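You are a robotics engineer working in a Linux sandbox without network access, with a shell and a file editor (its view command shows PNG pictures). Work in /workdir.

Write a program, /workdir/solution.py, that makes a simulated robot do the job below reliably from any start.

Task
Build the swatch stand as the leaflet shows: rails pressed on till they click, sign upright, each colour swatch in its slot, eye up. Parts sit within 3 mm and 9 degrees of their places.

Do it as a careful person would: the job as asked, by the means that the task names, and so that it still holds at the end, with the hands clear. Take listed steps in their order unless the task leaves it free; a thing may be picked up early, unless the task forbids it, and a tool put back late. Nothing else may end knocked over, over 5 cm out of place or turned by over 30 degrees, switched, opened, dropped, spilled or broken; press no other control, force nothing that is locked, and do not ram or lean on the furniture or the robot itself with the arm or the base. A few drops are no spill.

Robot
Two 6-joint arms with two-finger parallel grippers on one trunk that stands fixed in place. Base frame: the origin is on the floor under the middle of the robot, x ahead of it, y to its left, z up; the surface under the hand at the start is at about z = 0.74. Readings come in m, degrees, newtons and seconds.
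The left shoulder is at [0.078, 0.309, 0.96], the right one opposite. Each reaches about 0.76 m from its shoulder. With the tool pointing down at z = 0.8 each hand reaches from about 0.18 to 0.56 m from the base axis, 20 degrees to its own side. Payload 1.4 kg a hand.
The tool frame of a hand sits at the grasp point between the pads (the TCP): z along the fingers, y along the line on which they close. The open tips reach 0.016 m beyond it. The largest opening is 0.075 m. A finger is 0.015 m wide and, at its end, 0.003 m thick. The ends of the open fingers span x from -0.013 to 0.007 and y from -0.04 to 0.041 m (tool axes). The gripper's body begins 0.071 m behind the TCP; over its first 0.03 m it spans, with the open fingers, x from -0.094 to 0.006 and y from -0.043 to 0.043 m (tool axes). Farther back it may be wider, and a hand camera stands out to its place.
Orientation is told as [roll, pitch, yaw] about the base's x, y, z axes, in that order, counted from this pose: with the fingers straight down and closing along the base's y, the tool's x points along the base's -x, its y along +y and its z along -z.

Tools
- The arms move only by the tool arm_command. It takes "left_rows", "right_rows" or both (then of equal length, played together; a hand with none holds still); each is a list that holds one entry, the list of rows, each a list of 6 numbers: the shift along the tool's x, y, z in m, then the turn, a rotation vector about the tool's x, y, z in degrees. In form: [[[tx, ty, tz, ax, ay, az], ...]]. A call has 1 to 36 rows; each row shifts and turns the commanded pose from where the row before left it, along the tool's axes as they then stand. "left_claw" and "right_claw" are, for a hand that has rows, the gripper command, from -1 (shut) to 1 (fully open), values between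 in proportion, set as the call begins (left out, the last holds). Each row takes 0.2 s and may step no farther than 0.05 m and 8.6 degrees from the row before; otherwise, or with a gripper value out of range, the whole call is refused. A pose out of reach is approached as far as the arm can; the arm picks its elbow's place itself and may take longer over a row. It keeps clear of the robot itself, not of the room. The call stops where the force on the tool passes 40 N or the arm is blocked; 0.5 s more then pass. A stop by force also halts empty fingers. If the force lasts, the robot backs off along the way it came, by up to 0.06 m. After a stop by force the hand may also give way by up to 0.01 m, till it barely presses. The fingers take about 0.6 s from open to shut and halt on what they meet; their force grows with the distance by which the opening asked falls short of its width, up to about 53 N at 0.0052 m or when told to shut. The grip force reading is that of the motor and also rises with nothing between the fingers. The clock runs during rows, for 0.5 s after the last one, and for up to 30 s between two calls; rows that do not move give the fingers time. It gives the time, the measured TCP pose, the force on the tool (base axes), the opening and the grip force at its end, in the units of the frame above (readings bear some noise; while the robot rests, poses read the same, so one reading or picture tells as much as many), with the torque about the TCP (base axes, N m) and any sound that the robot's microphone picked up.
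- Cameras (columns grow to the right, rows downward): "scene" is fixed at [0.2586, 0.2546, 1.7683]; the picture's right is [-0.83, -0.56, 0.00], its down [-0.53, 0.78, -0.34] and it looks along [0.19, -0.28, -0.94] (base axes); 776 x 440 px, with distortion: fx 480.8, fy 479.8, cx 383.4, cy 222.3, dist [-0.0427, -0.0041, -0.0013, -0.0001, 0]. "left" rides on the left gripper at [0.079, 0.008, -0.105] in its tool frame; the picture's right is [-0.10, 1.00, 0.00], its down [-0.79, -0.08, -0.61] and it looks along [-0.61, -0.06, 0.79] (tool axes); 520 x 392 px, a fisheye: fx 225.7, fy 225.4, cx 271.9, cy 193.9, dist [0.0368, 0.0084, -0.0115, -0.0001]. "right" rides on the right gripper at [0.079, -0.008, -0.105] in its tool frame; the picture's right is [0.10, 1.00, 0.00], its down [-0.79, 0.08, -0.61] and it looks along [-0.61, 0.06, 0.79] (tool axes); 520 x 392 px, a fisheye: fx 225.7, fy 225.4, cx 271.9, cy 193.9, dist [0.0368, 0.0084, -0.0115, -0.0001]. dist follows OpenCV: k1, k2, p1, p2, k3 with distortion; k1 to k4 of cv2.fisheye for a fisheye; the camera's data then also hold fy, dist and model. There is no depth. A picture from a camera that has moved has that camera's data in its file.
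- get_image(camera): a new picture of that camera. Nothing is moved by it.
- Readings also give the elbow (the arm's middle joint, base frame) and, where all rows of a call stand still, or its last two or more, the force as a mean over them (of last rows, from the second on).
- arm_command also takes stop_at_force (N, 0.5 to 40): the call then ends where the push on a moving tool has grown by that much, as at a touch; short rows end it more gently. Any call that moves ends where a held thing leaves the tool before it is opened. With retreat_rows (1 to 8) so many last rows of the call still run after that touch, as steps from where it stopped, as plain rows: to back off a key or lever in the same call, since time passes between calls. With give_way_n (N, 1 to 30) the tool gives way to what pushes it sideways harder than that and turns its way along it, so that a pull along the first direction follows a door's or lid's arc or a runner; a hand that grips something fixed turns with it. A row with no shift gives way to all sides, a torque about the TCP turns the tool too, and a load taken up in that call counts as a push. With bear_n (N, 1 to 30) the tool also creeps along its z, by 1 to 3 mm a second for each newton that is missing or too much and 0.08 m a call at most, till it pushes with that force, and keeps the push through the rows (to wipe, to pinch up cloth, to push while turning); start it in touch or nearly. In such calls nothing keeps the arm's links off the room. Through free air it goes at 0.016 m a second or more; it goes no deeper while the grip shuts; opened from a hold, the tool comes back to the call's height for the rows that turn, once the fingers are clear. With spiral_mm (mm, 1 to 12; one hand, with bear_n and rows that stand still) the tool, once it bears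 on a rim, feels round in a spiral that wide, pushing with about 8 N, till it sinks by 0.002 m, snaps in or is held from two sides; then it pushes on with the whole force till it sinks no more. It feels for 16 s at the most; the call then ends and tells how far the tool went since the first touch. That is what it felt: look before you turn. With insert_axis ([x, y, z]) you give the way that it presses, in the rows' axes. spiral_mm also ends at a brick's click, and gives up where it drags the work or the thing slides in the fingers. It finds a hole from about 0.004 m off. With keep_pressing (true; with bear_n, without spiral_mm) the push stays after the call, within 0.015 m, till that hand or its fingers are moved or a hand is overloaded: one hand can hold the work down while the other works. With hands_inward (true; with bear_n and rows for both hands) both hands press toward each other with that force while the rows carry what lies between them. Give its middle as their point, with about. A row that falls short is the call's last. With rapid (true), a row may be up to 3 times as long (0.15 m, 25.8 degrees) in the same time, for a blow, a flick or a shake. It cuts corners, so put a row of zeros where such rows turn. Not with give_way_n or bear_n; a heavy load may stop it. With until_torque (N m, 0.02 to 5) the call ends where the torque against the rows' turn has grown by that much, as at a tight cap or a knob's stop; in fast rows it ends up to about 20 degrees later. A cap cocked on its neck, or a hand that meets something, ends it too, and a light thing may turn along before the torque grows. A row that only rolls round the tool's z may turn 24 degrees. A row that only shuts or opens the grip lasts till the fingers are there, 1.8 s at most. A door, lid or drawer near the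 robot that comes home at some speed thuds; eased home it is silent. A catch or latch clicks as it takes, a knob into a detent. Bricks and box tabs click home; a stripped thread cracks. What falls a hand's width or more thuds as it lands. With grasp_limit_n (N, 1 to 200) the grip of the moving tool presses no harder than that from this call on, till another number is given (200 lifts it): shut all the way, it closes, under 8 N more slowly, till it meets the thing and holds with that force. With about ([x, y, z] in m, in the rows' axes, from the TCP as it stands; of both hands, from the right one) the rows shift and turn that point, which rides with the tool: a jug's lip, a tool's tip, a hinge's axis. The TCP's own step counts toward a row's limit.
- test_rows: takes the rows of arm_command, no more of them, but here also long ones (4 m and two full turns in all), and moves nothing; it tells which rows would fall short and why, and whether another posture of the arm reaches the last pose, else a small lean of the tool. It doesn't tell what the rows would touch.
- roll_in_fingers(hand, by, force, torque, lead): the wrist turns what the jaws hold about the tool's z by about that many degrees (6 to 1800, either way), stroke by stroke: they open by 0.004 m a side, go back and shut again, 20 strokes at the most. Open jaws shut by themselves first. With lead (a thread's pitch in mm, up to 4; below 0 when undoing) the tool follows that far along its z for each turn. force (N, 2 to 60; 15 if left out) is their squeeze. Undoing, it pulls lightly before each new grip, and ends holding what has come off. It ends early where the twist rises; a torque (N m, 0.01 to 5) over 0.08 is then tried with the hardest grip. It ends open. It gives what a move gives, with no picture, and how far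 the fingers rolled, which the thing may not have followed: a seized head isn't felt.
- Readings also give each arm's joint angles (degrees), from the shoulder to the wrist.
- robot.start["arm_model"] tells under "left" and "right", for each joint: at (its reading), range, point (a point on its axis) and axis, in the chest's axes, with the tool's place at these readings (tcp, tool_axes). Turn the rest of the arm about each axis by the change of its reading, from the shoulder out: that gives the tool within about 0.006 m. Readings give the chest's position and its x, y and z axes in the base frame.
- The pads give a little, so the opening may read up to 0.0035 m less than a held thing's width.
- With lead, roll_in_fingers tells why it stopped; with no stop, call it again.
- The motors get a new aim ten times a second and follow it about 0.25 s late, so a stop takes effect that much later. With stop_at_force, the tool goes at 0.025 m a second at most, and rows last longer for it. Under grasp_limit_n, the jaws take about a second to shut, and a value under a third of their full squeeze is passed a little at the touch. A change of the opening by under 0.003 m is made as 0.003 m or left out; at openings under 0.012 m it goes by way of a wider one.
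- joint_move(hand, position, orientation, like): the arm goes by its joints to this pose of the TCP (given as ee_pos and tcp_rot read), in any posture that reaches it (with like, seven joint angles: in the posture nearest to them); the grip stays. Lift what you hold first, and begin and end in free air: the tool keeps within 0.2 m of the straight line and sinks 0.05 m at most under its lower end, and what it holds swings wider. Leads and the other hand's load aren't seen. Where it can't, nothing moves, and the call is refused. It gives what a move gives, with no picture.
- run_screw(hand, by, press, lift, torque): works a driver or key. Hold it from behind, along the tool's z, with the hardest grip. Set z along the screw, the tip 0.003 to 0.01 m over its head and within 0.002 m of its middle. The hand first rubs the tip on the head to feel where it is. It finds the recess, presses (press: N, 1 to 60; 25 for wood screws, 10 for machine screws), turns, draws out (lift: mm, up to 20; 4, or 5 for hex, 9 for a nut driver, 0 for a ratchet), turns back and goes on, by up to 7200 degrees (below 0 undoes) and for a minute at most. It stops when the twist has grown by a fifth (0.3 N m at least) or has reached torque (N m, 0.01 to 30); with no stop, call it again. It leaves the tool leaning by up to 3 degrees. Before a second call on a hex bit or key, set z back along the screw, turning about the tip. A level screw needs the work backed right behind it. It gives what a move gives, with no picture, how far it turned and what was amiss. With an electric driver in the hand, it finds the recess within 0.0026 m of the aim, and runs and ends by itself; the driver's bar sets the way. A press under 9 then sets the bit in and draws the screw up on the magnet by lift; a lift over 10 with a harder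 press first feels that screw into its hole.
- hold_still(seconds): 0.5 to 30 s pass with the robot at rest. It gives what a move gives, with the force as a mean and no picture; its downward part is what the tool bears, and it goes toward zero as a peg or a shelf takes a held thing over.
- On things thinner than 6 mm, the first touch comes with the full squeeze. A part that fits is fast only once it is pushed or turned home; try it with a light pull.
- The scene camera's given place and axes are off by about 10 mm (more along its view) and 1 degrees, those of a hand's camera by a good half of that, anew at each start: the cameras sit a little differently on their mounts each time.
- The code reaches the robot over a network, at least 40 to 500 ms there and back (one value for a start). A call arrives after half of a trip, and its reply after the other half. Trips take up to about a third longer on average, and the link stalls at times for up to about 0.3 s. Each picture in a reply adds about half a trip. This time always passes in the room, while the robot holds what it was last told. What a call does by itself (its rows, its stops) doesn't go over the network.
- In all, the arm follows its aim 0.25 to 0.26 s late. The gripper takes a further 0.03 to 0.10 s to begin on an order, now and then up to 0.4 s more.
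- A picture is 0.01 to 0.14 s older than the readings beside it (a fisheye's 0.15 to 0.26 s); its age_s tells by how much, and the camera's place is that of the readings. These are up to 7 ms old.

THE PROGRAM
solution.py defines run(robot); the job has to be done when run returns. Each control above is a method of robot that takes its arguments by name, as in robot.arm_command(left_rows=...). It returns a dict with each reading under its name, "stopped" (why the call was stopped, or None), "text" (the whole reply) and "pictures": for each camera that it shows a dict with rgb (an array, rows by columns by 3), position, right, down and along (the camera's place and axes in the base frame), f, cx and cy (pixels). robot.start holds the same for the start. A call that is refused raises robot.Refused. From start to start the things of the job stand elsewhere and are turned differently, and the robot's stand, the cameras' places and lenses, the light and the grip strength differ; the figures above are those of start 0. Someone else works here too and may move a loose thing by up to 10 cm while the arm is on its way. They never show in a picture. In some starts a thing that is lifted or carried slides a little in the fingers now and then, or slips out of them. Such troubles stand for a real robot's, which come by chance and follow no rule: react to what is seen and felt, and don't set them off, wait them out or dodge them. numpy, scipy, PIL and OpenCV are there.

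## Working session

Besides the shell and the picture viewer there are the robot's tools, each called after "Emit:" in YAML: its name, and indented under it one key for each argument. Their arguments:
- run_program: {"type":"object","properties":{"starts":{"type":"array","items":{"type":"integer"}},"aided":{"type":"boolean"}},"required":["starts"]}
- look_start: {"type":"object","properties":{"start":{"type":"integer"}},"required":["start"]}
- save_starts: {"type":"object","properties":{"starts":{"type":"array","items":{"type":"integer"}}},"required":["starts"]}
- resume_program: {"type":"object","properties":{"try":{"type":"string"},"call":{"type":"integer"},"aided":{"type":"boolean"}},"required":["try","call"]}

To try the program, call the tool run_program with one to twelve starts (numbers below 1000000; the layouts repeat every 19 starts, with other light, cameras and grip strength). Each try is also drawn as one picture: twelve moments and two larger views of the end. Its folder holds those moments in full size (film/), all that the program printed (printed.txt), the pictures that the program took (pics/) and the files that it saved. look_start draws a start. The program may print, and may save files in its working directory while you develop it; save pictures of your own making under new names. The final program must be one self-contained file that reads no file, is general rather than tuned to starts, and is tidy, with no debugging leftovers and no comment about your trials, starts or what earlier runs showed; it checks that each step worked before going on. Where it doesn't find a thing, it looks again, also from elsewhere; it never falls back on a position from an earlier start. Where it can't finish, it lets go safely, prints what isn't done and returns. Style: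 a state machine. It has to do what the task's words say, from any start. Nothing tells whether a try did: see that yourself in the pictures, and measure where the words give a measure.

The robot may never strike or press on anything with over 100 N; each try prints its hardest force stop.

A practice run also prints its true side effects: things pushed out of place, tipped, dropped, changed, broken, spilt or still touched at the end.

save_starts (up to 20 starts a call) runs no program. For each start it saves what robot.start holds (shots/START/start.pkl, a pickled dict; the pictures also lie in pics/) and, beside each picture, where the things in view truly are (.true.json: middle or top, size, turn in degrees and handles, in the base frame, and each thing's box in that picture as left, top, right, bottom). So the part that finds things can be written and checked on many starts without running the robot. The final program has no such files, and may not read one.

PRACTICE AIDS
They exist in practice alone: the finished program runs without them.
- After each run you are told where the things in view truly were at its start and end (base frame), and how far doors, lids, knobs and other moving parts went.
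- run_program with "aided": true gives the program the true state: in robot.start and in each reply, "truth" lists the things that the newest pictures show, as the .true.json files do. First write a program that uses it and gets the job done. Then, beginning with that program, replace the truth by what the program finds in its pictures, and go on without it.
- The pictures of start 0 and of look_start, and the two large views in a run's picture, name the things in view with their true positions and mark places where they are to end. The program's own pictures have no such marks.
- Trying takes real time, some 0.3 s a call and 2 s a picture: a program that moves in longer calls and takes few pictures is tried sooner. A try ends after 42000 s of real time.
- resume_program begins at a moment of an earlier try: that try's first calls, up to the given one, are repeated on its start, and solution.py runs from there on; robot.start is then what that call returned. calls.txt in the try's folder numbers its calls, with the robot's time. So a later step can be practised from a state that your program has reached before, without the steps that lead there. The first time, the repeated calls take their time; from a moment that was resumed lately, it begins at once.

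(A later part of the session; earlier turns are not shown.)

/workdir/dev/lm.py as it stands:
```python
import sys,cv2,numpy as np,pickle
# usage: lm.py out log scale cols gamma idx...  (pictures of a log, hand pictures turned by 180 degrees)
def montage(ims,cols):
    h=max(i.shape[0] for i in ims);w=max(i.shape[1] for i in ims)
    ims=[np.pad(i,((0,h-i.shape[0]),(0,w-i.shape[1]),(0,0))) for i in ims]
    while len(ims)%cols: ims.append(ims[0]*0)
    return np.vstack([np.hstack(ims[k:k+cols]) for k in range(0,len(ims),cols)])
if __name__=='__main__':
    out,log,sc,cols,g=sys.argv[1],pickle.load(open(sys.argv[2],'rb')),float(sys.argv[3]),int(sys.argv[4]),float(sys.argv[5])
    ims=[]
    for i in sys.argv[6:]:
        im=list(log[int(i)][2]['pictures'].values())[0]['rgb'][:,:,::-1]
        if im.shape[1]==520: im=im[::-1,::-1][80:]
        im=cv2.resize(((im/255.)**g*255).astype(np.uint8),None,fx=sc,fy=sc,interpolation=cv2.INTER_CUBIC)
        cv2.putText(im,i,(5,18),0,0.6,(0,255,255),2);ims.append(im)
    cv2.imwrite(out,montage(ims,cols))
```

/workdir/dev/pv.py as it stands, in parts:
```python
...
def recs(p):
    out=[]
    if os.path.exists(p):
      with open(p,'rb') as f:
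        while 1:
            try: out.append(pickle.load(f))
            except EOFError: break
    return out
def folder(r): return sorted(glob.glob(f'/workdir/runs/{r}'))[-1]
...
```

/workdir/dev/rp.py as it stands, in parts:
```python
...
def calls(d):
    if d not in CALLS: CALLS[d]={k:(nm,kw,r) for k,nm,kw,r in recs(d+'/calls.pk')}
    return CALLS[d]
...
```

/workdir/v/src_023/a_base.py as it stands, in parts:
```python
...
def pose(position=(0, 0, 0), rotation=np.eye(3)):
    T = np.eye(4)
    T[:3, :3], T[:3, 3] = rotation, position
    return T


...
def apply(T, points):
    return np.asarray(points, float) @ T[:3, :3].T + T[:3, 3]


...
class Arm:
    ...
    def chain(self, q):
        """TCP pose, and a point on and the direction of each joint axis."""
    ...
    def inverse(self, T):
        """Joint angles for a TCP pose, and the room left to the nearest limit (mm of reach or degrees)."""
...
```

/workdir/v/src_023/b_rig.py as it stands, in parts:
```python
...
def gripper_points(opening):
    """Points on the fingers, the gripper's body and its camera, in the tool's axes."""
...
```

```bash
cd /workdir; ls runs/023_start208 | grep -v ck_ | head -20; ls runs/023_start208/film | head -20; cat runs/023_start208/printed.txt; sed -n 1,130p runs/023_start208/say.txt | cut -c1-160 | tail -95
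```

```text
calls.pk
calls.txt
film
film.png
marks.pk
moves.pk
pics
printed.txt
say.txt
solution.py
00_0s.png
01_26s.png
02_96s.png
03_122s.png
04_211s.png
05_283s.png
06_396s.png
07_493s.png
08_685s.png
09_849s.png
10_1112s.png
11_1217s.png
   hunt 24 low rail 0.61 [ 524.9 -335.8  755. ] -87.86 up [1. 0. 0.]
   hunt 24 low rail 0.61 [ 540.  -336.7  755. ] -88.31 up [-1. -0. -0.]
   hunt 24 middle rail 0.86 [ 524.  -327.8  755.1] -87.03 up [1.  0.1 0. ]
   hunt 24 middle rail 0.83 [ 555.6 -331.7  755.1] -87.69 up [-1. -0. -0.]
   hunt 24 high rail 0.72 [644.9 291.  743.8] -90.31 up [ 0. -0.  1.]
== 24 read_leaflet t 49.3 cpu 38.76
== 24 find_plinth t 49.3 cpu 38.76
   25 l to [460.   65.2 950. ] err [-1.2  1.   0.7] [ 0.4  0.1 -0.4] F [-3.  1. -1.] op 75.0
   see 26 tray+ 0.88 OK 118 d [1.6 0.4 0.9] [ 0.1 -0.2  0.1]
   hunt 26 plinth 0.88 [523.5  -9.8 740. ] -103.24 up [0. 0. 1.]
   27 l to [330. 340. 930.] err [ 0.3  0.5 -0.6] [-0.2 -0.2  0.4] F [ 2.  0. -0.] op 75.0
   28 r to [460.  -74.3 950. ] err [0.4 0.7 2.9] [-0.1 -0.1  0.1] F [-2. -2. -1.] op 75.0
   see 29 tray+ 0.73 OK 251 d [-2.5  2.5 -1.5] [0.3 0.1 0. ]
   see 29 plinth 0.95 OK 479 d [-41.2  -4.8   0. ] [-0.   0.3  0.5]
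   30 r to [ 330. -340.  930.] err [-0.3  2.  -1.1] [ 0.3 -0.2  0.2] F [ 2. -0.  0.] op 75.0
== 30 search t 95.9 cpu 41.74
== 30 draw_plinth t 95.9 cpu 41.74
  # room 21.4 -123.07 73.62
  # plan plinth right 33 33 [ 5.6 78.5 29.7] [-0.6  0.  -0.8] [355.   5.]
   31 r to [576.6 -63.6 854.6] err [1.4 2.5 3.8] [ 0.3 -0.8 -0.2] F [-4. -2. -0.] op 40.0
   see 32 plinth 0.79 OK 373 d [-4.   1.8 -1.1] [0.1 0.3 0.5]
   33 r to [575.8 -65.  794.6] err [-2.9  1.  -0.5] [0.  0.5 0.5] F [ 1. -0.  1.] op 40.0
   see 34 plinth 0.71 OK 374 d [-2.5 -1.4 -0.3] [ 0.1 -0.1  0.1]
   see 34 plinth 0.71 OK 380 d [-2.4 -1.5 -0.1] [ 0.1 -0.3  0.1]
   35 r to [573.8 -68.1 769.7] err [-1.1 -0.6 -1.6] [-0.1  0.6 -0.3] F [0. 0. 0.] op 40.0
   see 36 plinth 0.62 OK 419 d [-0.7 -0.9 -0.5] [-0.1  0.   0.1]
   see 36 plinth 0.62 OK 418 d [-0.7 -0.9 -0.5] [-0.1 -0.   0.1]
   37 r play  [573.9 -68.7 768.4] F [1.8, 0.8, 1.2] op 17.8  
   39 r to [349.1 -73.5 769.3] err [ -3.2 -14.   -0.5] [-2.3  0.5 -1.1] F [-2. -6.  3.] op 18.0
   40 r play  [347.  -82.8 769.9] F [-0.7, -3.1, 1.7] op 40.0  
   41 r to [347.  -82.8 829.9] err [-1.2 -0.2 -1.1] [ 0.2 -0.1 -0.2] F [ 1. -1. -0.] op 40.0
   see 42 plinth 0.79 OK 358 d [ 5.1 -0.5  1.4] [ 0.5  0.1 -0.6]
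   43 r to [ 330. -340.  930.] err [-0.5  0.5  0.8] [ 0.6 -0.  -0. ] F [ 1.  0. -1.] op 40.0
== 43 draw_plinth t 126.6 cpu 43.78
  # room 21.33 17.88 1.6
== 43 next_part t 126.6 cpu 44.22
== 43 pick t 126.6 cpu 44.22
  # grasp low rail 2.9 left 32.0 [ 0.  13.   0.  20.   0.   2.2]
   44 l to [575.8 260.4 821.2] err [ 1.  -1.8 -1.5] [-0.3  0.2 -0.2] F [10.  1.  1.] op 31.7
   46 l play  [572.6 258.8 815.6] F [10.2, 0.8, 0.5] op 31.7  
   see 47 tray+ 0.53 FAIL 334 d [0. 0. 0.] [0. 0. 0.]
   see 47 low rail 0.13 FAIL 265 d [0. 0. 0.] [0. 0. 0.]
   see 47 low rail 0.14 FAIL 265 d [0. 0. 0.] [0. 0. 0.]
   hunt 47 low rail 0.69 [593.3 256.1 744.3] -93.48 up [-0. -0.  1.]
   !! unreachable [593.4 258.  786.5] (array([ -2.8,  82.1,  13.8,  84.3, -20. , -90.7]), np.float64(-3.762208288301508))
   48 l to [593.4 258.  786.5] err [-17.6   1.9 -20.1] [ 0.5  3.4 -0.1] F [10. -0. -4.] op 31.7
   50 l play  [583.2 259.6 775.2] F [9.8, 0.5, -1.4] op 31.7  
   see 51 tray+ 0.18 FAIL 586 d [0. 0. 0.] [0. 0. 0.]
   see 51 low rail 0.6 OK 236 d [ 7.   0.2 -6.3] [-0.4  0.1 -0. ]
   see 51 low rail 0.69 OK 234 d [ 7.   0.1 -7.4] [-0.1  0.6  0. ]
   !! unreachable [602.5 259.  786.3] (array([ -2.7,  82.2,  13.8,  84.2, -20. , -90.8]), np.float64(-12.77791490936977))
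   52 l to [602.5 259.  786.3] err [-1.1  0.4 16.7] [-0.3 -3.8 -0.1] F [ 2. -1. -1.] op 31.7
   !! unreachable [602.5 259.  761.3] (array([ -2.7,  84.9,  13.8,  81.5, -20. , -90.8]), np.float64(-9.997697786141089))
   53 l to [602.5 259.  761.3] err [-6.1  2.2  8.7] [ 0.1 -1.2  0.5] F [-1.  0.  5.] op 31.5
   55 l play  [606.5 260.6 778.7] F [3.1, 0.1, 5.8] op 31.7  
   see 56 tray+ 0.13 FAIL 583 d [0. 0. 0.] [0. 0. 0.]
   see 56 low rail 0.21 FAIL 272 d [0. 0. 0.] [0. 0. 0.]
   see 56 low rail 0.21 FAIL 272 d [0. 0. 0.] [0. 0. 0.]
   hunt 56 low rail 0.71 [620.8 252.1 744.5] -93.96 up [-0.  0.  1.]
  # TROUBLE the low rail has moved
== 56 back_off t 145.2 cpu 48.39
   57 l to [590.6 275.6 820.3] err [25.8 -5.3 28.4] [-0.6 -7.5 -0.7] F [-12.  -1.   2.] op 31.5
   58 l to [330. 340. 930.] err [ -9.7  -0.3 -11.1] [-0.4  3.7  0.1] F [-3. -1. -3.] op 31.7
== 58 search t 155.1 cpu 48.46
== 58 draw_plinth t 155.1 cpu 48.46
  # room 20.22 17.52 1.84
== 58 next_part t 155.1 cpu 48.85
== 58 pick t 155.1 cpu 48.85
  # TROUBLE there is no way to take the low rail
== 58 back_off t 155.1 cpu 70.42
== 58 search t 155.1 cpu 70.42
   59 l to [552.7 259.1 896.5] err [ 6.5 -0.1  3.9] [ 0.  -0.8  0.1] F [-2.  1. -1.] op 75.0
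   see 60 tray+ 0.81 OK 665 d [-2.1  0.2  0.1] [0.1 0.1 0.1]
   see 60 tray+ 0.63 OK 82 d [ 1.6 -0.  -1.8] [ 0.2 -0.   0.1]
   see 60 plinth 0.76 OK 34 d [ 3.2  2.  -0.3] [ 0.  -0.1 -0.3]
   61 l to [561.  200.4 896.5] err [-6.5  1.6  0.7] [ 0.3  1.8 -0.2] F [ 5. -1.  1.] op 75.0
   see 62 tray+ 0.78 OK 483 d [ 7.9 -3.7  4. ] [-0.5 -1.  -0.1]
   see 62 tray+ 0.0 FAIL 0 d [0. 0. 0.] [0. 0. 0.]
   see 62 plinth 0.0 FAIL 0 d [0. 0. 0.] [0. 0. 0.]
   64 l to [572.8 314.1 896.5] err [ 5.   0.5 -3.4] [-0.  -1.1  0.3] F [-5. -0. -2.] op 75.0
   see 65 tray+ 0.8 OK 705 d [7.5 3.2 3.1] [ 0.2 -0.9  0.1]
   see 65 tray+ 0.7 OK 13 d [ 0.1 -0.1  1.2] [-0.1  0.1  0.1]
   see 65 plinth 0.66 OK 81 d [-0.8  1.1  3.2] [-0.3  0.8  0.1]
   hunt 65 low rail 0.57 [582.  255.4 741.2] 87.21 up [-0.1  0.   1. ]
  # located low rail 0.57 [582.  255.4 741.2] 87.21 [-0.1  0.   1. ]
== 65 draw_plinth t 195.5 cpu 80.45
  # room 21.46 17.24 2.72
== 65 next_part t 195.5 cpu 81.02
== 65 pick t 195.5 cpu 81.02
  # grasp low rail 8.46 left 32.0 [  0.    9.  180.   20.    0.    1.8]
   66 l to [575.3 259.1 822. ] err [-1.1  2.3  2.8] [ 0.2 -0.8  0. ] F [-11.  -0.  -1.] op 31.7
   see 67 tray+ 0.75 OK 278 d [ 9.9 -0.7  4.6] [-0.3 -1.8 -0.2]
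   see 67 low rail 0.1 FAIL 268 d [0. 0. 0.] [0. 0. 0.]
   see 67 low rail 0.72 OK 249 d [ 8.3 -6.9  2.2] [ 0.2 -0.9 -0.6]
   68 l to [583.1 254.9 787.7] err [8.7 0.3 6.4] [-0.  -1.4 -0.2] F [-2.  0. -1.] op 31.7
```

```bash
cd /workdir; python3 dev/pv.py 023_start208 1.6 2 47 51 56 67; cd dev; python3 - <<'E'
from rp import *
C=calls(folder('023_start208'))
for k in range(43,70):
    nm,kw,r=C[k]
    if nm=='get_image': p=r['pictures'][kw['camera']];print(k,'img',np.array(p['position'])*1000,p.get('age_s'))
    else: print(k,r['time_s'],r['left_ee_pos'],r['left_tcp_rot'],r['left_joint angles'],r['left_force'],[l for l in r['text'].split('\n') if 'reach' in l or 'stop' in l])
E
```

```text
43 126.6 [0.3069, 0.334, 0.9296] [-0.7, -4.0, -1.7] [-7.1, 2.1, 0.0, 113.4, 60.7, 88.7, -8.8] [1.4, -0.4, -0.9] []
44 132.7 [0.5562, 0.2827, 0.8174] [-5.8, -19.9, -90.2] [0.3, 70.5, 0.0, 30.3, 85.3, 70.2, -92.0] [10.5, 0.8, 1.2] []
45 img [573.6 392.1 885.7] 0.213
46 134.2 [0.552, 0.2829, 0.8136] [-6.8, -19.9, -89.8] [0.2, 70.4, 0.0, 31.3, 85.3, 70.2, -92.0] [10.2, 0.8, 0.5] []
47 img [572.5 392.4 884.3] 0.214
48 137.6 [0.5553, 0.2872, 0.768] [-8.9, -19.2, -89.0] [0.0, 80.2, 0.0, 22.3, 86.6, 70.9, -92.1] [10.0, -0.1, -4.0] []
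49 img [578.9 395.5 842.6] 0.2
50 139.1 [0.5627, 0.2871, 0.7762] [-6.8, -19.2, -89.7] [0.0, 79.2, 0.0, 22.2, 85.7, 70.9, -92.1] [9.8, 0.5, -1.4] []
51 img [582.8 395.6 848. ] 0.204
52 141.2 [0.5798, 0.2871, 0.7983] [-1.6, -19.8, -91.4] [-0.2, 75.6, 0.0, 24.1, 82.5, 70.3, -92.3] [2.4, -0.8, -0.8] []
53 143.7 [0.5744, 0.2886, 0.7669] [-4.4, -19.5, -89.8] [-0.3, 82.4, 0.0, 17.6, 84.7, 70.6, -91.6] [-0.7, 0.2, 5.2] []
54 img [593.9 397.3 844. ] 0.2
55 145.2 [0.5846, 0.2885, 0.7747] [-1.7, -19.5, -90.7] [-0.2, 81.7, 0.0, 17.1, 83.4, 70.6, -91.6] [3.1, 0.1, 5.8] []
56 img [597.4 397.4 847.6] 0.224
57 149.4 [0.5953, 0.3005, 0.8444] [5.8, -19.6, -94.0] [-1.7, 67.2, 0.0, 30.4, 78.2, 70.0, -94.0] [-12.2, -1.3, 1.5] []
58 155.1 [0.2951, 0.3511, 0.9204] [-0.9, -0.1, 2.0] [-11.2, 4.3, 0.0, 113.8, 61.9, 89.1, -9.2] [-3.4, -0.8, -3.2] []
59 180.9 [0.5381, 0.2867, 0.8953] [0.7, -15.0, -4.2] [1.8, 45.0, 0.0, 60.5, 59.5, 90.0, -2.3] [-2.0, 0.8, -0.6] []
60 img [435.8 300.4 976.9] 0.22
61 186.2 [0.5344, 0.2317, 0.8961] [8.0, -17.2, 53.0] [10.2, 59.8, 0.0, 33.1, 86.7, 109.0, 64.3] [5.4, -0.8, 1.1] []
62 img [476.2 142.  973.5] 0.198
63 194.7 [0.5544, 0.3422, 0.894] [-3.3, -18.0, -62.5] [-6.3, 60.5, 0.0, 32.0, 84.0, 72.1, -68.7] [6.1, 1.5, 1.0] []
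64 195.5 [0.5534, 0.3419, 0.8929] [-3.5, -18.0, -62.4] [-6.3, 60.1, 0.0, 33.0, 83.6, 72.0, -68.7] [-5.0, -0.2, -1.8] []
65 img [516.8 443.2 968.1] 0.207
66 211.2 [0.5478, 0.2931, 0.8246] [0.2, -20.3, -90.4] [-1.1, 55.9, 0.0, 56.5, 68.0, 69.7, -91.6] [-10.9, -0.5, -0.7] []
67 img [557.1 403.3 896.4] 0.204
68 213.7 [0.5718, 0.2847, 0.7961] [2.4, -20.4, -92.0] [-0.2, 62.5, 0.0, 50.5, 65.3, 69.5, -91.5] [-2.4, 0.0, -0.7] []
69 img [579.8 395.  867.7] 0.194
```

View /workdir/v/a.png

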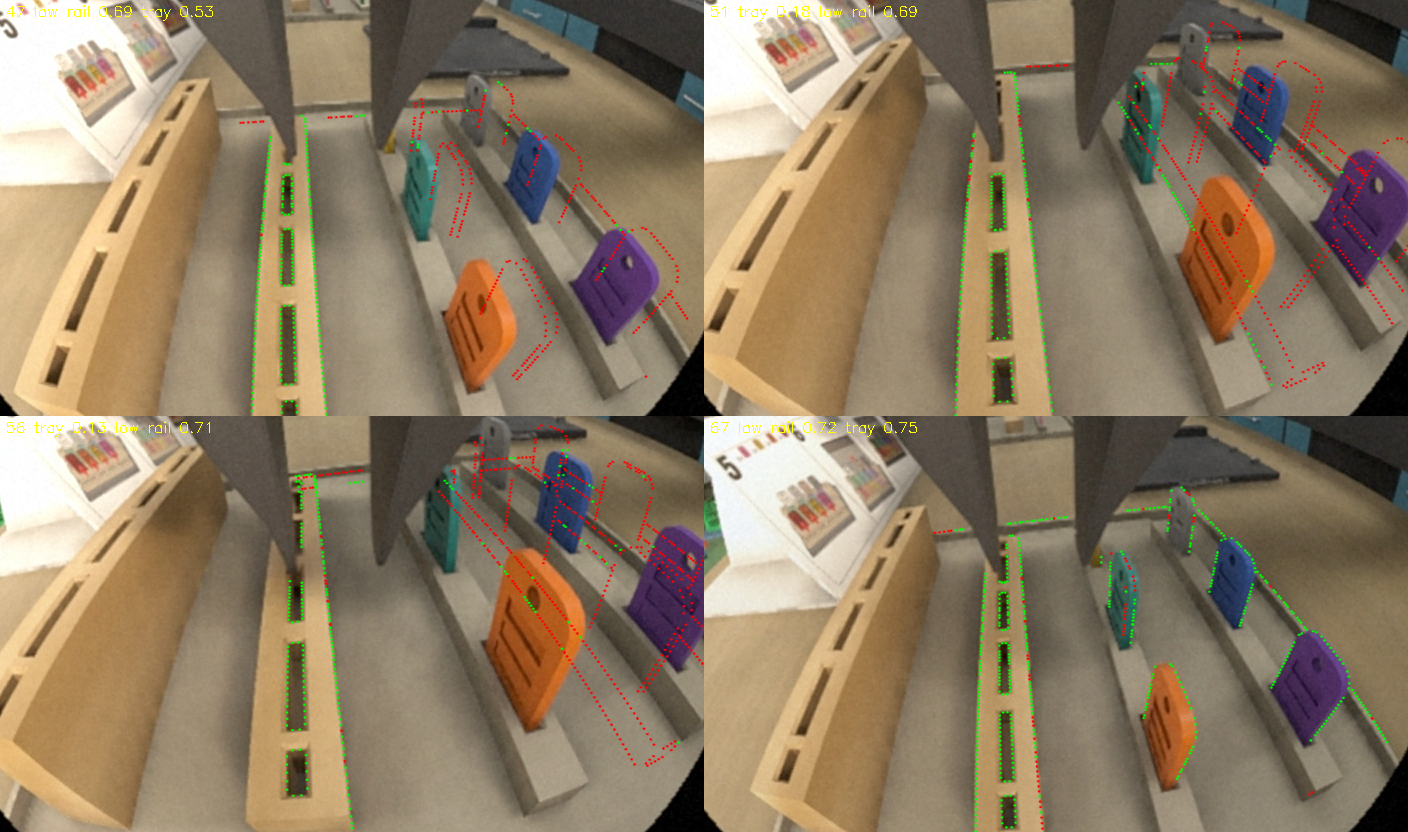

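```bash
cd /workdir; awk '/^== 96 pick/,/^== 140/' runs/023_start211/say.txt | cut -c1-230 | head -70
```

```text
== 96 pick t 222.2 cpu 51.49
  # grasp high rail 6.61 left 46.0 [  0.   22.  180.   20.   -9.    8.4]
   97 r to [ 330. -340.  930.] err [-1.1 -0.5 -0.7] [-0.5 -0.2  0.4] F [ 1. -0. -0.] op 36.3
   98 l to [613.6 338.6 841.3] err [ 1.5 -0.3 -3.3] [ 0.3  0.3 -0.3] F [4. 1. 1.] op 46.5
   see 99 tray+ 0.91 OK 462 d [0.8 1.1 0.3] [ 0.3 -0.1  0. ]
   see 99 high rail 0.84 OK 289 d [-0.5  0.2 -0.1] [0.  0.  0.1]
   100 l to [618.9 338.3 806.9] err [-0.7 -0.1 -1.1] [0.1 0.2 0.2] F [-5. -0. -0.] op 46.5
   see 101 tray+ 0.94 OK 401 d [ 0.2 -0.1 -0.1] [ 0. -0.  0.]
   see 101 high rail 0.77 OK 316 d [-0.3  0.2 -0.4] [0.  0.1 0. ]
   102 l to [623.  338.  782.3] err [0.8 1.2 2.1] [ 0.3 -0.4  0.1] F [-2. -1.  0.] op 46.5
   see 103 tray+ 0.94 OK 338 d [-0.2 -0.4 -0. ] [0. 0. 0.]
   see 103 high rail 0.66 OK 343 d [-0.3  0.2 -0.3] [ 0.  0. -0.]
   see 103 high rail 0.72 OK 309 d [-0.3  0.1 -0.1] [ 0. -0. -0.]
   104 l to [622.7 338.1 782.2] err [-0.4 -2.5 -2.6] [ 0.1  0.5 -0. ] F [1. 1. 0.] op 46.5
   105 l to [622.7 338.1 782.2] err [-0.4 -0.8 -2.5] [ 0.1 -0.1 -0.1] F [ 2. -1. -1.] op 46.5
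   106 l play  [623.1 337.4 780.3] F [0.8, -0.4, -0.7] op 21.6  
   107 l to [623.1 337.4 798.3] err [-5.3  0.2 -9.6] [ 0.   1.3 -0. ] F [15.  0. -3.] op 21.4
   108 l to [619.1 337.2 845.3] err [-1.9  0.7 -7.4] [-0.4  0.9  0.2] F [ 8.  0. -1.] op 21.4
== 108 next_part t 244.8 cpu 52.78
== 108 carry t 244.8 cpu 52.78
   109 l to [362.3 -31.4 853.6] err [-5.1  3.8 -0.8] [ 0.1  0.2 -0.4] F [ 1. -1. -1.] op 21.4
   110 r to [ 384.8 -183.5  859.5] err [ 2.6  0.9 -0.3] [ 0.4 -0.1 -0.2] F [-0. -2.  0.] op 0.0
   see 111 tray+ 0.86 OK 1131 d [-1.7  0.8 -1.1] [0.  0.2 0.2]
   see 111 plinth+ 0.8 OK 546 d [0.4 0.8 0.1] [-0. -0.  0.]
   see 111 high rail 0.67 OK 160 d [1.6 2.4 0.3] [ 0.8  0.1 -0.1]
   see 111 high rail 0.68 OK 159 d [1.7 2.4 0.4] [ 0.9  0.1 -0. ]
   see 111 high rail 0.68 OK 158 d [1.8 2.4 0.4] [1.1 0.2 0. ]
   see 112 plinth+ 0.87 OK 978 d [1.5 1.1 0.3] [ 0.2 -0.2  0.1]
   see 112 high rail 0.88 OK 216 d [-0.2  0.1  0.2] [-0.2 -0.  -0.1]
   113 l to [362.3 -30.2 812.4] err [-1.2  1.3  1.7] [-0.2 -0.2  0.1] F [ 0. -1. -1.] op 21.4
   see 114 tray+ 0.86 OK 1130 d [-0.1 -0.  -0. ] [-0. -0.  0.]
   see 114 plinth+ 0.8 OK 405 d [-0.  -0.1  0.1] [-0.  0. -0.]
   see 114 high rail 0.74 OK 171 d [-0.3  0.4 -0.5] [0.1 0.1 0. ]
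   see 115 plinth+ 0.87 OK 1050 d [ 0.  -0.6  0. ] [-0.1 -0.   0.1]
   see 115 high rail 0.88 OK 216 d [-0.2  0.1  0.4] [0.  0.1 0. ]
== 115 insert t 257.7 cpu 54.89
   116 l to [362.3 -30.4 801.4] err [ 1.3 -0.9  3.9] [-0.5 -0.4  0.1] F [-0.  1. -1.] op 21.4
   see 117 plinth+ 0.85 OK 1069 d [ 0.3 -0.2  0.3] [-0. -0.  0.]
   see 117 high rail 0.88 OK 216 d [-0.   0.   0.1] [ 0. -0.  0.]
  # off [-1.2  0.9 16.3  0.5  0.3  0.1]
   118 l to [362.3 -30.5 801.3] err [0.2 0.2 1.2] [-0.1  0.   0.1] F [-1.  1. -1.] op 21.4
   119 l to [362.3 -30.5 801.3] err [ 0.7 -0.4  0.6] [-0.1  0.   0.1] F [-2.  3. -1.] op 21.4
   120 l to [362.3 -30.5 788.7] err [ 0.7 -0.4 13.2] [-0.1  0.   0.1] F [-1.  1. -1.] op 21.4
  # in [-0.7  0.5 13.2  0.1 -0.   0.1]
== 120 feel t 266.7 cpu 55.33
   121 l play  [363.1 -30.9 801.9] F [-0.8, 0.8, -0.8] op 21.4  ['left hand out of reach, approached as far as the arm can: row 1 (row 1: the arm would meet the other arm; short by 0.014 m and 3.0 degrees)']
   121 l to [362.3 -30.5 797.3] err [ 0.7 -0.4  4.6] [-0.1  0.   0.1] F [-1.  1. -1.] op 21.4
  # felt (0, 0) [-0.7  0.5 13.2  0.1 -0.   0.1]
   122 l play  [363.1 -30.9 801.9] F [-1.5, 1.3, -0.7] op 21.4  ['left hand out of reach, approached as far as the arm can: row 1 (row 1: the arm would meet the other arm; short by 0.011 m and 2.0 degrees)']
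   122 l to [362.4 -32.5 797.4] err [0.7 1.5 4.6] [-0.1  0.   0.1] F [-2.  1. -1.] op 21.4
  # felt (0, 2) [-0.7  0.5 13.2  0.1 -0.   0.1]
   123 l play  [363.1 -30.9 801.9] F [-1.5, 0.9, -0.5] op 21.4  ['left hand out of reach, approached as far as the arm can: row 1 (row 1: the arm would meet the other arm; short by 0.016 m and 3.0 degrees)']
   123 l to [362.3 -28.5 797.3] err [ 0.8 -2.5  4.6] [-0.1  0.   0.1] F [-2.  1. -0.] op 21.4
  # felt (0, -2) [-0.7  0.5 13.2  0.1 -0.   0.1]
   124 l play  [363.1 -30.9 801.9] F [-1.1, 1.7, -0.8] op 21.4  ['left hand out of reach, approached as far as the arm can: row 1 (row 1: the arm would meet the other arm; short by 0.017 m and 3.0 degrees)']
   124 l to [359.8 -29.6 797.3] err [ 3.3 -1.4  4.6] [-0.1  0.   0.1] F [-1.  2. -1.] op 21.4
  # felt (2.5, -1) [-0.7  0.5 13.2  0.1 -0.   0.1]
   125 l play  [363.1 -30.9 801.9] F [-1.1, 1.2, -1.9] op 21.4  ['left hand out of reach, approached as far as the arm can: row 1 (row 1: the arm would meet the other arm; short by 0.014 m and 3.0 degrees)']
   125 l to [359.9 -32.1 797.4] err [3.2 1.1 4.6] [-0.1  0.   0.1] F [-1.  1. -2.] op 21.4
  # felt (2.5, 1.5) [-0.7  0.5 13.2  0.1 -0.   0.1]
   126 l play  [363.1 -30.9 801.9] F [-1.2, 2.1, -1.7] op 21.4  ['left hand out of reach, approached as far as the arm can: row 1 (row 1: the arm would meet the other arm; short by 0.004 m and 2.0 degrees)']
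   126 l to [364.9 -31.4 797.3] err [-1.8  0.4  4.6] [-0.1  0.   0.1] F [-1.  2. -2.] op 21.4
  # felt (-2.5, 1) [-0.7  0.5 13.2  0.1 -0.   0.1]
   127 l to [364.8 -28.9 797.3] err [-15.4  10.1  -2.1] [ 1.7  3.2 -1.1] F [ 0. -1. -2.] op 21.4
  # felt (-2.5, -1.5) [ 14.5 -13.2   6.5  -1.8  -3.1  -1.1]
   128 l to [347.4 -17.8 795.2] err [-8.2  6.7  1.7] [ 0.2  2.2 -0.7] F [ 1.  0. -1.] op 21.4
  # felt (0, -4) [ 23.8 -20.3   8.   -0.3  -2.2  -0.7]
   129 l play  [351.5 -21.2 797.6] F [1.6, -1.9, -1.1] op 21.4  ['left hand out of reach, approached as far as the arm can: row 2 (row 2: the arm would meet the other arm; short by 0.004 m and 0.0 degrees)']
   129 l to [362.5 -34.5 796.8] err [-10.9  13.3   0.9] [ 1.8  2.4 -0.1] F [ 2. -2. -1.] op 21.4
  # felt (0, 4) [ 11.9 -10.8   8.8  -1.8  -2.3  -0.1]
```

```bash
cd /workdir; grep -c "meet the other" runs/02[0-3]*/say.txt | grep -v ":0"; grep -ho "out of reach.*" runs/02[0-3]*/say.txt | sed 's/row [0-9]*//g; s/short by.*//' | sort | uniq -c; grep -c "out of reach" runs/023*/say.txt; awk '/^== 82 pick/,/^== 140/' runs/023_start206/say.txt | cut -c1-200 | grep -v "see " | head -70
```

```text
runs/021_start100/say.txt:3
runs/021_start101/say.txt:28
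runs/021_start103/say.txt:5
runs/021_start105/say.txt:6
runs/023_start206/say.txt:13
runs/023_start211/say.txt:91
      4 out of reach, approached as far as the arm can:  (: joint 4 at its end (1 is at the shoulder); 
    146 out of reach, approached as far as the arm can:  (: the arm would meet the other arm; 
runs/023_start201/say.txt:0
runs/023_start203/say.txt:0
runs/023_start204/say.txt:0
runs/023_start205/say.txt:0
runs/023_start206/say.txt:17
runs/023_start207/say.txt:0
runs/023_start208/say.txt:0
runs/023_start209/say.txt:0
runs/023_start210/say.txt:0
runs/023_start211/say.txt:91
runs/023_start212/say.txt:0
runs/023_start213/say.txt:0
== 82 pick t 191.3 cpu 52.37
  # grasp middle rail 5.79 right 38.0 [  0.   22.  180.   20.   -6.    5.3]
   83 l to [330. 340. 930.] err [-0.6 -1.3 -2.5] [-0.  -0.2  0.1] F [ 1. -1. -0.] op 36.0
   84 r to [ 606.3 -262.4  826.1] err [2.  0.  3.4] [ 0.3 -0.5 -0.5] F [6. 0. 2.] op 38.0
   86 r to [ 614.3 -262.3  791.4] err [-2.2 -1.1 -1.2] [0.1 0.7 0.2] F [ 5.  0. -0.] op 38.0
   88 r to [ 615.  -262.   791.5] err [-1.  -0.8 -3.4] [-0.1  0.1 -0.1] F [-3.  0.  0.] op 38.0
   89 r to [ 617.7 -262.   766.6] err [ 1.3 -0.3  1.6] [-0.  -0.1 -0.1] F [-2. -0.  1.] op 38.0
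   91 r to [ 618.8 -261.5  766.6] err [-1.5  0.1 -3.2] [0.2 0.1 0.4] F [-0.  0.  0.] op 38.0
   92 r to [ 618.8 -261.5  766.6] err [ 0.8 -0.7  0.9] [-0.1 -0.3  0.1] F [ 2. -0.  0.] op 38.0
   93 r play  [ 619.4 -262.2  768.4] F [4.7, 0.6, 2.1] op 21.6  
   94 r to [ 615.4 -262.5  786.4] err [0.5 0.3 1.8] [-0.2 -0.8  0.1] F [-2. -0. -2.] op 21.6
   95 r to [ 603.4 -263.3  833.4] err [ 0.5 -0.5 -2.1] [-0.1  0.5 -0. ] F [ 2.  1. -2.] op 21.6
== 95 next_part t 218.4 cpu 58.51
== 95 carry t 218.4 cpu 58.51
   97 r to [362.1  18.7 841.8] err [-1.2 -0.2 -0.1] [0.2 0.  0.1] F [ 2.  1. -1.] op 21.6
   98 l to [388.7 174.6 860.1] err [ 2.6 -2.2  0.7] [-0.6  0.  -0.1] F [-0.  0.  1.] op 0.0
   101 r to [362.8  19.6 801.3] err [-0.9  2.5  0.2] [ 0.4  0.  -0.2] F [ 0.  0. -0.] op 21.6
== 103 insert t 237.6 cpu 65.45
   104 r to [362.7  20.1 790.3] err [-0.7  2.   1. ] [ 0.4 -0.   0. ] F [-1.  0. -0.] op 21.6
  # off [ 1.2 -0.1 11.8  0.  -0.1  0. ]
   106 r to [362.7  20.3 790.3] err [-0.5  0.2 -0.3] [-0.   0.2 -0. ] F [-1. -1. -0.] op 21.6
   107 r to [362.7  20.3 777.7] err [0.6 1.9 4.1] [ 0.5 -0.1  0. ] F [-1.  2.  1.] op 21.6
  # in [-0.7 -2.1  4.1 -0.5  0.1  0. ]
== 107 feel t 246.4 cpu 65.78
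   108 r to [362.7  20.3 781.8] err [-0.3  1.7  0.1] [0.5 0.  0.2] F [2. 4. 1.] op 21.6
  # felt (0, 0) [ 0.3 -2.   4.2 -0.5 -0.   0.2]
   109 r to [362.7  18.3 781.9] err [-0.5  4.2  0.5] [ 0.8 -0.1  0.5] F [3. 4. 2.] op 21.6
  # felt (0, 2) [ 0.4 -2.5  4.7 -0.8  0.1  0.5]
   110 r to [362.7  22.3 782.4] err [-0.9  1.1  0.2] [0.4 0.1 0.2] F [3. 2. 2.] op 21.6
  # felt (0, -2) [ 1.  -3.3  4.8 -0.4 -0.1  0.2]
   111 r to [360.2  21.3 782.5] err [1.4 2.  0.1] [ 0.6 -0.3  0.2] F [4. 3. 2.] op 21.6
  # felt (2.5, -1) [ 1.  -3.2  5.  -0.6  0.3  0.2]
   112 r to [360.2  18.8 782.7] err [0.3 5.  0.8] [ 1.3 -0.4  0.5] F [3. 4. 2.] op 21.6
  # felt (2.5, 1.5) [ 2.  -4.   5.8 -1.3  0.5  0.5]
   113 r to [365.2  19.4 783.5] err [-2.6  3.5 -0.4] [0.7 0.3 0.5] F [2. 3. 1.] op 21.6
  # felt (-2.5, 1) [ 0.2 -2.9  5.3 -0.7 -0.3  0.5]
   114 r to [365.2  21.9 783. ] err [-2.2  0.9 -0. ] [0.5 0.3 0.4] F [1. 2. 2.] op 21.6
  # felt (-2.5, -1.5) [-0.2 -2.7  5.3 -0.5 -0.3  0.4]
   115 r to [362.6  24.3 783. ] err [-0.5 -0.7  0.1] [0.2 0.2 0.4] F [ 0. -1.  2.] op 21.6
  # felt (0, -4) [ 0.6 -3.4  5.4 -0.2 -0.2  0.4]
   116 r to [362.7  16.3 783.1] err [-0.7  6.2 -0.2] [ 1.3 -0.2  0.7] F [3. 4. 2.] op 21.6
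  # felt (0, 4) [ 0.5 -2.8  5.3 -1.3  0.2  0.7]
  # TROUBLE the middle rail does not go in
== 116 back_off t 289.6 cpu 66.07
   117 l to [330. 340. 930.] err [-2.9  0.7 -1. ] [ 0.5  0.4 -0.1] F [ 0. -0. -2.] op 0.0
   118 r to [361.9  22.5 832.9] err [1.  1.2 0.8] [ 0.3 -0.3  0.1] F [ 0. -0. -1.] op 21.6
   119 r to [ 330. -340.  930.] err [ 0.9 -3.1  1.6] [-0.7 -0.9 -0.2] F [ 2. -0.  0.] op 21.6
== 119 search t 298.8 cpu 66.17
== 119 draw_plinth t 298.8 cpu 66.17
  # room 21.89 20.77 0.54
== 119 next_part t 298.8 cpu 66.59
== 119 carry t 298.8 cpu 66.59
   120 r to [362.8  20.4 841.3] err [-5.6 -0.6 -5.2] [-0.3  0.9  0.4] F [-2. -2.  0.] op 21.6
   121 l to [384.5 175.8 855.5] err [ 0.6 -1.1  0.9] [-0.3 -0.2  0.2] F [-1.  0.  1.] op 0.0
   124 r to [363.2  20.1 801.5] err [1.5 2.6 1.7] [0.4 0.1 0.1] F [ 0.  0. -0.] op 21.6
== 126 insert t 309.1 cpu 68.33
   127 r to [363.2  20.2 790.4] err [0.7 0.6 2. ] [ 0.5 -0.3  0. ] F [-1. -0.  1.] op 21.6
  # off [-0.2  0.9 13.3 -0.1  0.2  0.1]
   129 r to [363.2  20.3 777.8] err [0.1 1.3 3.5] [ 0.4 -0.1  0.2] F [0. 1. 2.] op 21.6
  # in [-0.2 -1.4  3.5 -0.4  0.1  0.2]
== 129 feel t 314.1 cpu 68.69
   130 r to [363.2  20.3 781.2] err [-0.3  1.6 -0.1] [0.1 0.3 0.1] F [2. 1. 3.] op 21.6
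  # felt (0, 0) [ 0.4 -1.6  3.4 -0.1 -0.3  0.1]
   131 r to [363.3  18.3 781.1] err [-1.1  3.4  0.5] [0.4 0.1 0.3] F [4. 3. 2.] op 21.6
  # felt (0, 2) [ 1.1 -1.6  3.8 -0.4 -0.1  0.3]
   132 r to [363.2  22.3 781.6] err [-0.7  0.7 -0.2] [0.2 0.2 0.3] F [2. 3. 4.] op 21.6
  # felt (0, -2) [ 0.8 -2.8  3.7 -0.2 -0.2  0.3]
   133 r to [360.7  21.2 781.4] err [ 1.5  1.3 -0. ] [0.3 0.  0.1] F [2. 2. 2.] op 21.6
  # felt (2.5, -1) [ 1.  -2.4  3.7 -0.3 -0.   0.1]
   134 r to [360.7  18.7 781.4] err [1.2 3.7 0. ] [ 0.7 -0.4  0.4] F [2. 3. 2.] op 21.6
```

```bash
cd /workdir/dev; cat > cl0.py <<'E'
from rp import *
from scipy.spatial import cKDTree
def rd(r,n):
    roll,pitch,yaw=r[n+'_tcp_rot'];return pose(1000*np.array(r[n+'_ee_pos']),rz(yaw)@ry(pitch)@rx(roll)@TOOL_DOWN)
for d in sorted(glob.glob('/workdir/runs/02[13]*')):
    C=recs(d+'/calls.pk');bad=[];ok=[]
    for k,nm,kw,r in C:
        if nm=='get_image':continue
        L,R=rd(r,'left'),rd(r,'right')
        if np.linalg.norm((L-R)[:3,3])>260: continue
        A=apply(L,gripper_points(20));B=apply(R,gripper_points(20))
        wl,wr=apply(L,-WRIST_TO_TCP),apply(R,-WRIST_TO_TCP)
        row=(cKDTree(A).query(B)[0].min(),np.linalg.norm(wl-wr),np.linalg.norm((L-R)[:3,3]),np.linalg.norm(apply(L,(-44,0,-90))-apply(R,(-44,0,-90))),np.linalg.norm(apply(L,(79,0,-105))-apply(R,(79,0,-105))),k,*(L-R)[:3,3],'left_rows' in kw)
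        (bad if 'meet the other' in r['text'] else ok).append(row)
    print(d[-12:],'ok min',np.min(ok,0)[:5].round() if ok else '')
    seen=-100
    for b in bad:
        if b[5]>seen+25: print('    bad',np.round(b));seen=b[5]
E
OMP_NUM_THREADS=1 python3 cl0.py
```

```text
021_start100 ok min [ 27. 159. 132. 139. 189.]
    bad [ 59. 164. 148. 149. 196. 118. -31. 133. -56.   1.]
021_start101 ok min [ 34. 137. 123. 122. 177.]
    bad [ 49. 147. 137. 135. 185. 130.  -8. 123. -59.   1.]
    bad [ 75. 165. 174. 160. 216. 249. -21. 165. -49.   1.]
    bad [ 86. 174. 186. 171. 224. 275. -24. 173. -62.   1.]
021_start102 ok min [ 36. 157. 142. 144. 187.]
021_start103 ok min [ 26. 158.  67. 143. 122.]
    bad [ 35. 157. 143. 143. 189. 547.  17. 141. -20.   0.]
    bad [ 33. 158. 140. 142. 190. 575.  12. 138. -19.   0.]
021_start104 ok min [ 43. 172. 147. 152. 191.]
021_start105 ok min [ 33. 155. 138. 139. 192.]
    bad [ 60. 167. 151. 152. 204. 148. -22. 137. -59.   1.]
    bad [ 44. 163. 151. 149. 200. 908.  15. 145. -36.   0.]
021_start106 ok min [ 44. 160. 143. 144. 194.]
021_start107 ok min [ 40. 166.  72. 149. 160.]
023_start201 ok min [ 21. 257.  58. 158. 125.]
023_start203 ok min [ 40. 160. 157. 149. 207.]
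023_start204 ok min [ 44. 165. 151. 152. 200.]
023_start205 ok min [ 36. 159. 142. 147. 187.]
023_start206 ok min [ 32. 151. 151. 142. 200.]
    bad [ 80. 170. 175. 164. 217. 199. -29. 161. -62.   1.]
    bad [ 71. 160. 170. 156. 209. 521. -29. 156. -62.   1.]
    bad [ 45. 162. 165. 153. 218. 595.  15. 159. -39.   0.]
    bad [ 41. 158. 162. 150. 211. 621.  14. 159. -29.   0.]
023_start207 ok min [ 34. 161. 100. 144. 186.]
023_start208 ok min [ 19. 170.  59. 155. 127.]
023_start209 ok min [ 43. 156. 148. 144. 200.]
023_start210 ok min [ 30. 156. 139. 139. 198.]
023_start211 ok min [ 28. 153. 145. 142. 189.]
    bad [ 77. 169. 166. 160. 204. 121. -28. 151. -63.   1.]
    bad [ 74. 166. 165. 158. 205. 216. -29. 154. -52.   1.]
    bad [ 77. 168. 167. 160. 206. 325. -25. 151. -65.   1.]
    bad [ 78. 169. 168. 161. 207. 376. -23. 154. -63.   1.]
    bad [ 75. 165. 165. 158. 204. 402. -25. 151. -60.   1.]
    bad [ 74. 166. 164. 158. 204. 428. -25. 152. -56.   1.]
    bad [ 79. 167. 169. 161. 207. 454. -28. 156. -60.   1.]
    bad [ 69. 159. 157. 151. 197. 480. -14. 146. -56.   1.]
    bad [ 63. 154. 151. 145. 191. 519. -18. 140. -53.   1.]
    bad [ 61. 153. 148. 143. 189. 545. -17. 137. -54.   1.]
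023_start212 ok min [ 39. 161. 137. 142. 193.]
023_start213 ok min [ 39. 165.  68. 150. 161.]
```

```bash
cd /workdir/dev; cat > cl0.py <<'E'
from rp import *
from scipy.spatial import cKDTree
from scipy.spatial.distance import cdist
def rd(r,n):
    roll,pitch,yaw=r[n+'_tcp_rot'];return pose(1000*np.array(r[n+'_ee_pos']),rz(yaw)@ry(pitch)@rx(roll)@TOOL_DOWN)
arms={}
for n,s in(('left',1),('right',-1)):
    a=Arm.__new__(Arm);a.base=np.array([60.,300.*s,960.]);arms[n]=a
def segs(n,T):
    a=arms[n];q=a.inverse(T)[0];_,P,_=a.chain(q)
    return [np.linspace(P[2],P[3],20),np.linspace(P[3],P[4],10),np.linspace(P[4],apply(T,(-44,0,-66)),10),apply(T,[(79,0,-105)])]
rows=[]
for d in sorted(glob.glob('/workdir/runs/02[13]*')):
    C=recs(d+'/calls.pk')
    for k,nm,kw,r in C:
        if nm=='get_image':continue
        L,R=rd(r,'left'),rd(r,'right')
        if np.linalg.norm((L-R)[:3,3])>260: continue
        A,B=segs('left',L),segs('right',R)
        rows.append(('meet the other' in r['text'],int(d[-3:]),k,*[cdist(a,b).min() for a in A for b in B]))
rows=np.array(rows);np.set_printoptions(linewidth=250,precision=0)
bad=rows[rows[:,0]==1];ok=rows[rows[:,0]==0]
print('ok min',ok.min(0)[3:]);print('ok 1% ',np.percentile(ok,1,0)[3:]);print('ok 10% ',np.percentile(ok,10,0)[3:]);print('bad min',bad.min(0)[3:]);print('bad max',bad.max(0)[3:])
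for b in bad[::8]:print(b)
E
OMP_NUM_THREADS=1 python3 cl0.py
```

```text
ok min [159. 141. 140. 199. 159. 135. 117. 180. 165. 137. 110. 125. 234. 198. 134. 122.]
ok 1%  [177. 164. 163. 220. 172. 156. 144. 191. 172. 150. 135. 181. 240. 205. 194. 176.]
ok 10%  [187. 177. 176. 237. 179. 163. 154. 206. 180. 157. 144. 199. 251. 214. 206. 196.]
bad min [168. 145. 144. 220. 168. 141. 121. 185. 193. 147. 116. 180. 270. 220. 185. 185.]
bad max [196. 185. 185. 258. 196. 168. 161. 225. 221. 174. 151. 224. 312. 262. 234. 224.]
[  1. 100. 118. 192. 172. 172. 250. 192. 163. 146. 210. 209. 164. 138. 206. 282. 238. 207. 196.]
[  1. 101. 135. 169. 145. 144. 235. 169. 141. 121. 202. 198. 147. 116. 200. 270. 223. 185. 185.]
[  1. 101. 252. 181. 165. 165. 252. 181. 160. 147. 218. 207. 164. 145. 217. 285. 244. 215. 216.]
[  1. 101. 274. 189. 168. 167. 247. 189. 166. 151. 217. 218. 174. 150. 217. 300. 258. 224. 224.]
[  1. 103. 569. 192. 183. 183. 239. 190. 158. 157. 202. 194. 158. 137. 194. 292. 241. 217. 194.]
[  1. 105. 910. 194. 180. 180. 222. 194. 163. 157. 186. 204. 163. 145. 182. 311. 261. 233. 201.]
[  1. 206. 616. 187. 175. 175. 243. 187. 159. 157. 210. 199. 159. 148. 204. 299. 248. 229. 213.]
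[  1. 211. 122. 190. 169. 169. 253. 190. 165. 148. 219. 213. 169. 145. 218. 284. 239. 206. 204.]
[  1. 211. 326. 192. 167. 166. 250. 192. 164. 146. 218. 217. 168. 143. 218. 289. 241. 206. 206.]
[  1. 211. 334. 195. 169. 168. 250. 195. 166. 147. 219. 221. 171. 144. 218. 293. 245. 209. 209.]
[  1. 211. 400. 191. 166. 166. 253. 191. 162. 145. 219. 214. 165. 142. 218. 285. 236. 203. 204.]
[  1. 211. 408. 191. 166. 166. 253. 191. 162. 145. 219. 214. 165. 142. 218. 285. 236. 203. 204.]
[  1. 211. 432. 194. 170. 169. 256. 194. 166. 150. 223. 218. 170. 147. 222. 289. 241. 210. 211.]
[  1. 211. 454. 192. 167. 166. 255. 192. 163. 147. 222. 217. 167. 144. 221. 285. 236. 205. 207.]
[  1. 211. 477. 187. 161. 161. 252. 187. 156. 138. 217. 209. 159. 135. 216. 279. 227. 192. 197.]
[  1. 211. 499. 184. 159. 159. 252. 184. 153. 137. 216. 206. 156. 133. 214. 273. 223. 190. 192.]
[  1. 211. 521. 181. 157. 157. 250. 181. 151. 135. 214. 204. 154. 131. 212. 273. 222. 189. 191.]
[  1. 211. 543. 181. 155. 155. 249. 181. 149. 133. 213. 204. 153. 128. 212. 272. 220. 187. 189.]
[  1. 211. 551. 181. 156. 156. 249. 181. 150. 133. 214. 205. 153. 129. 212. 272. 221. 187. 190.]
```

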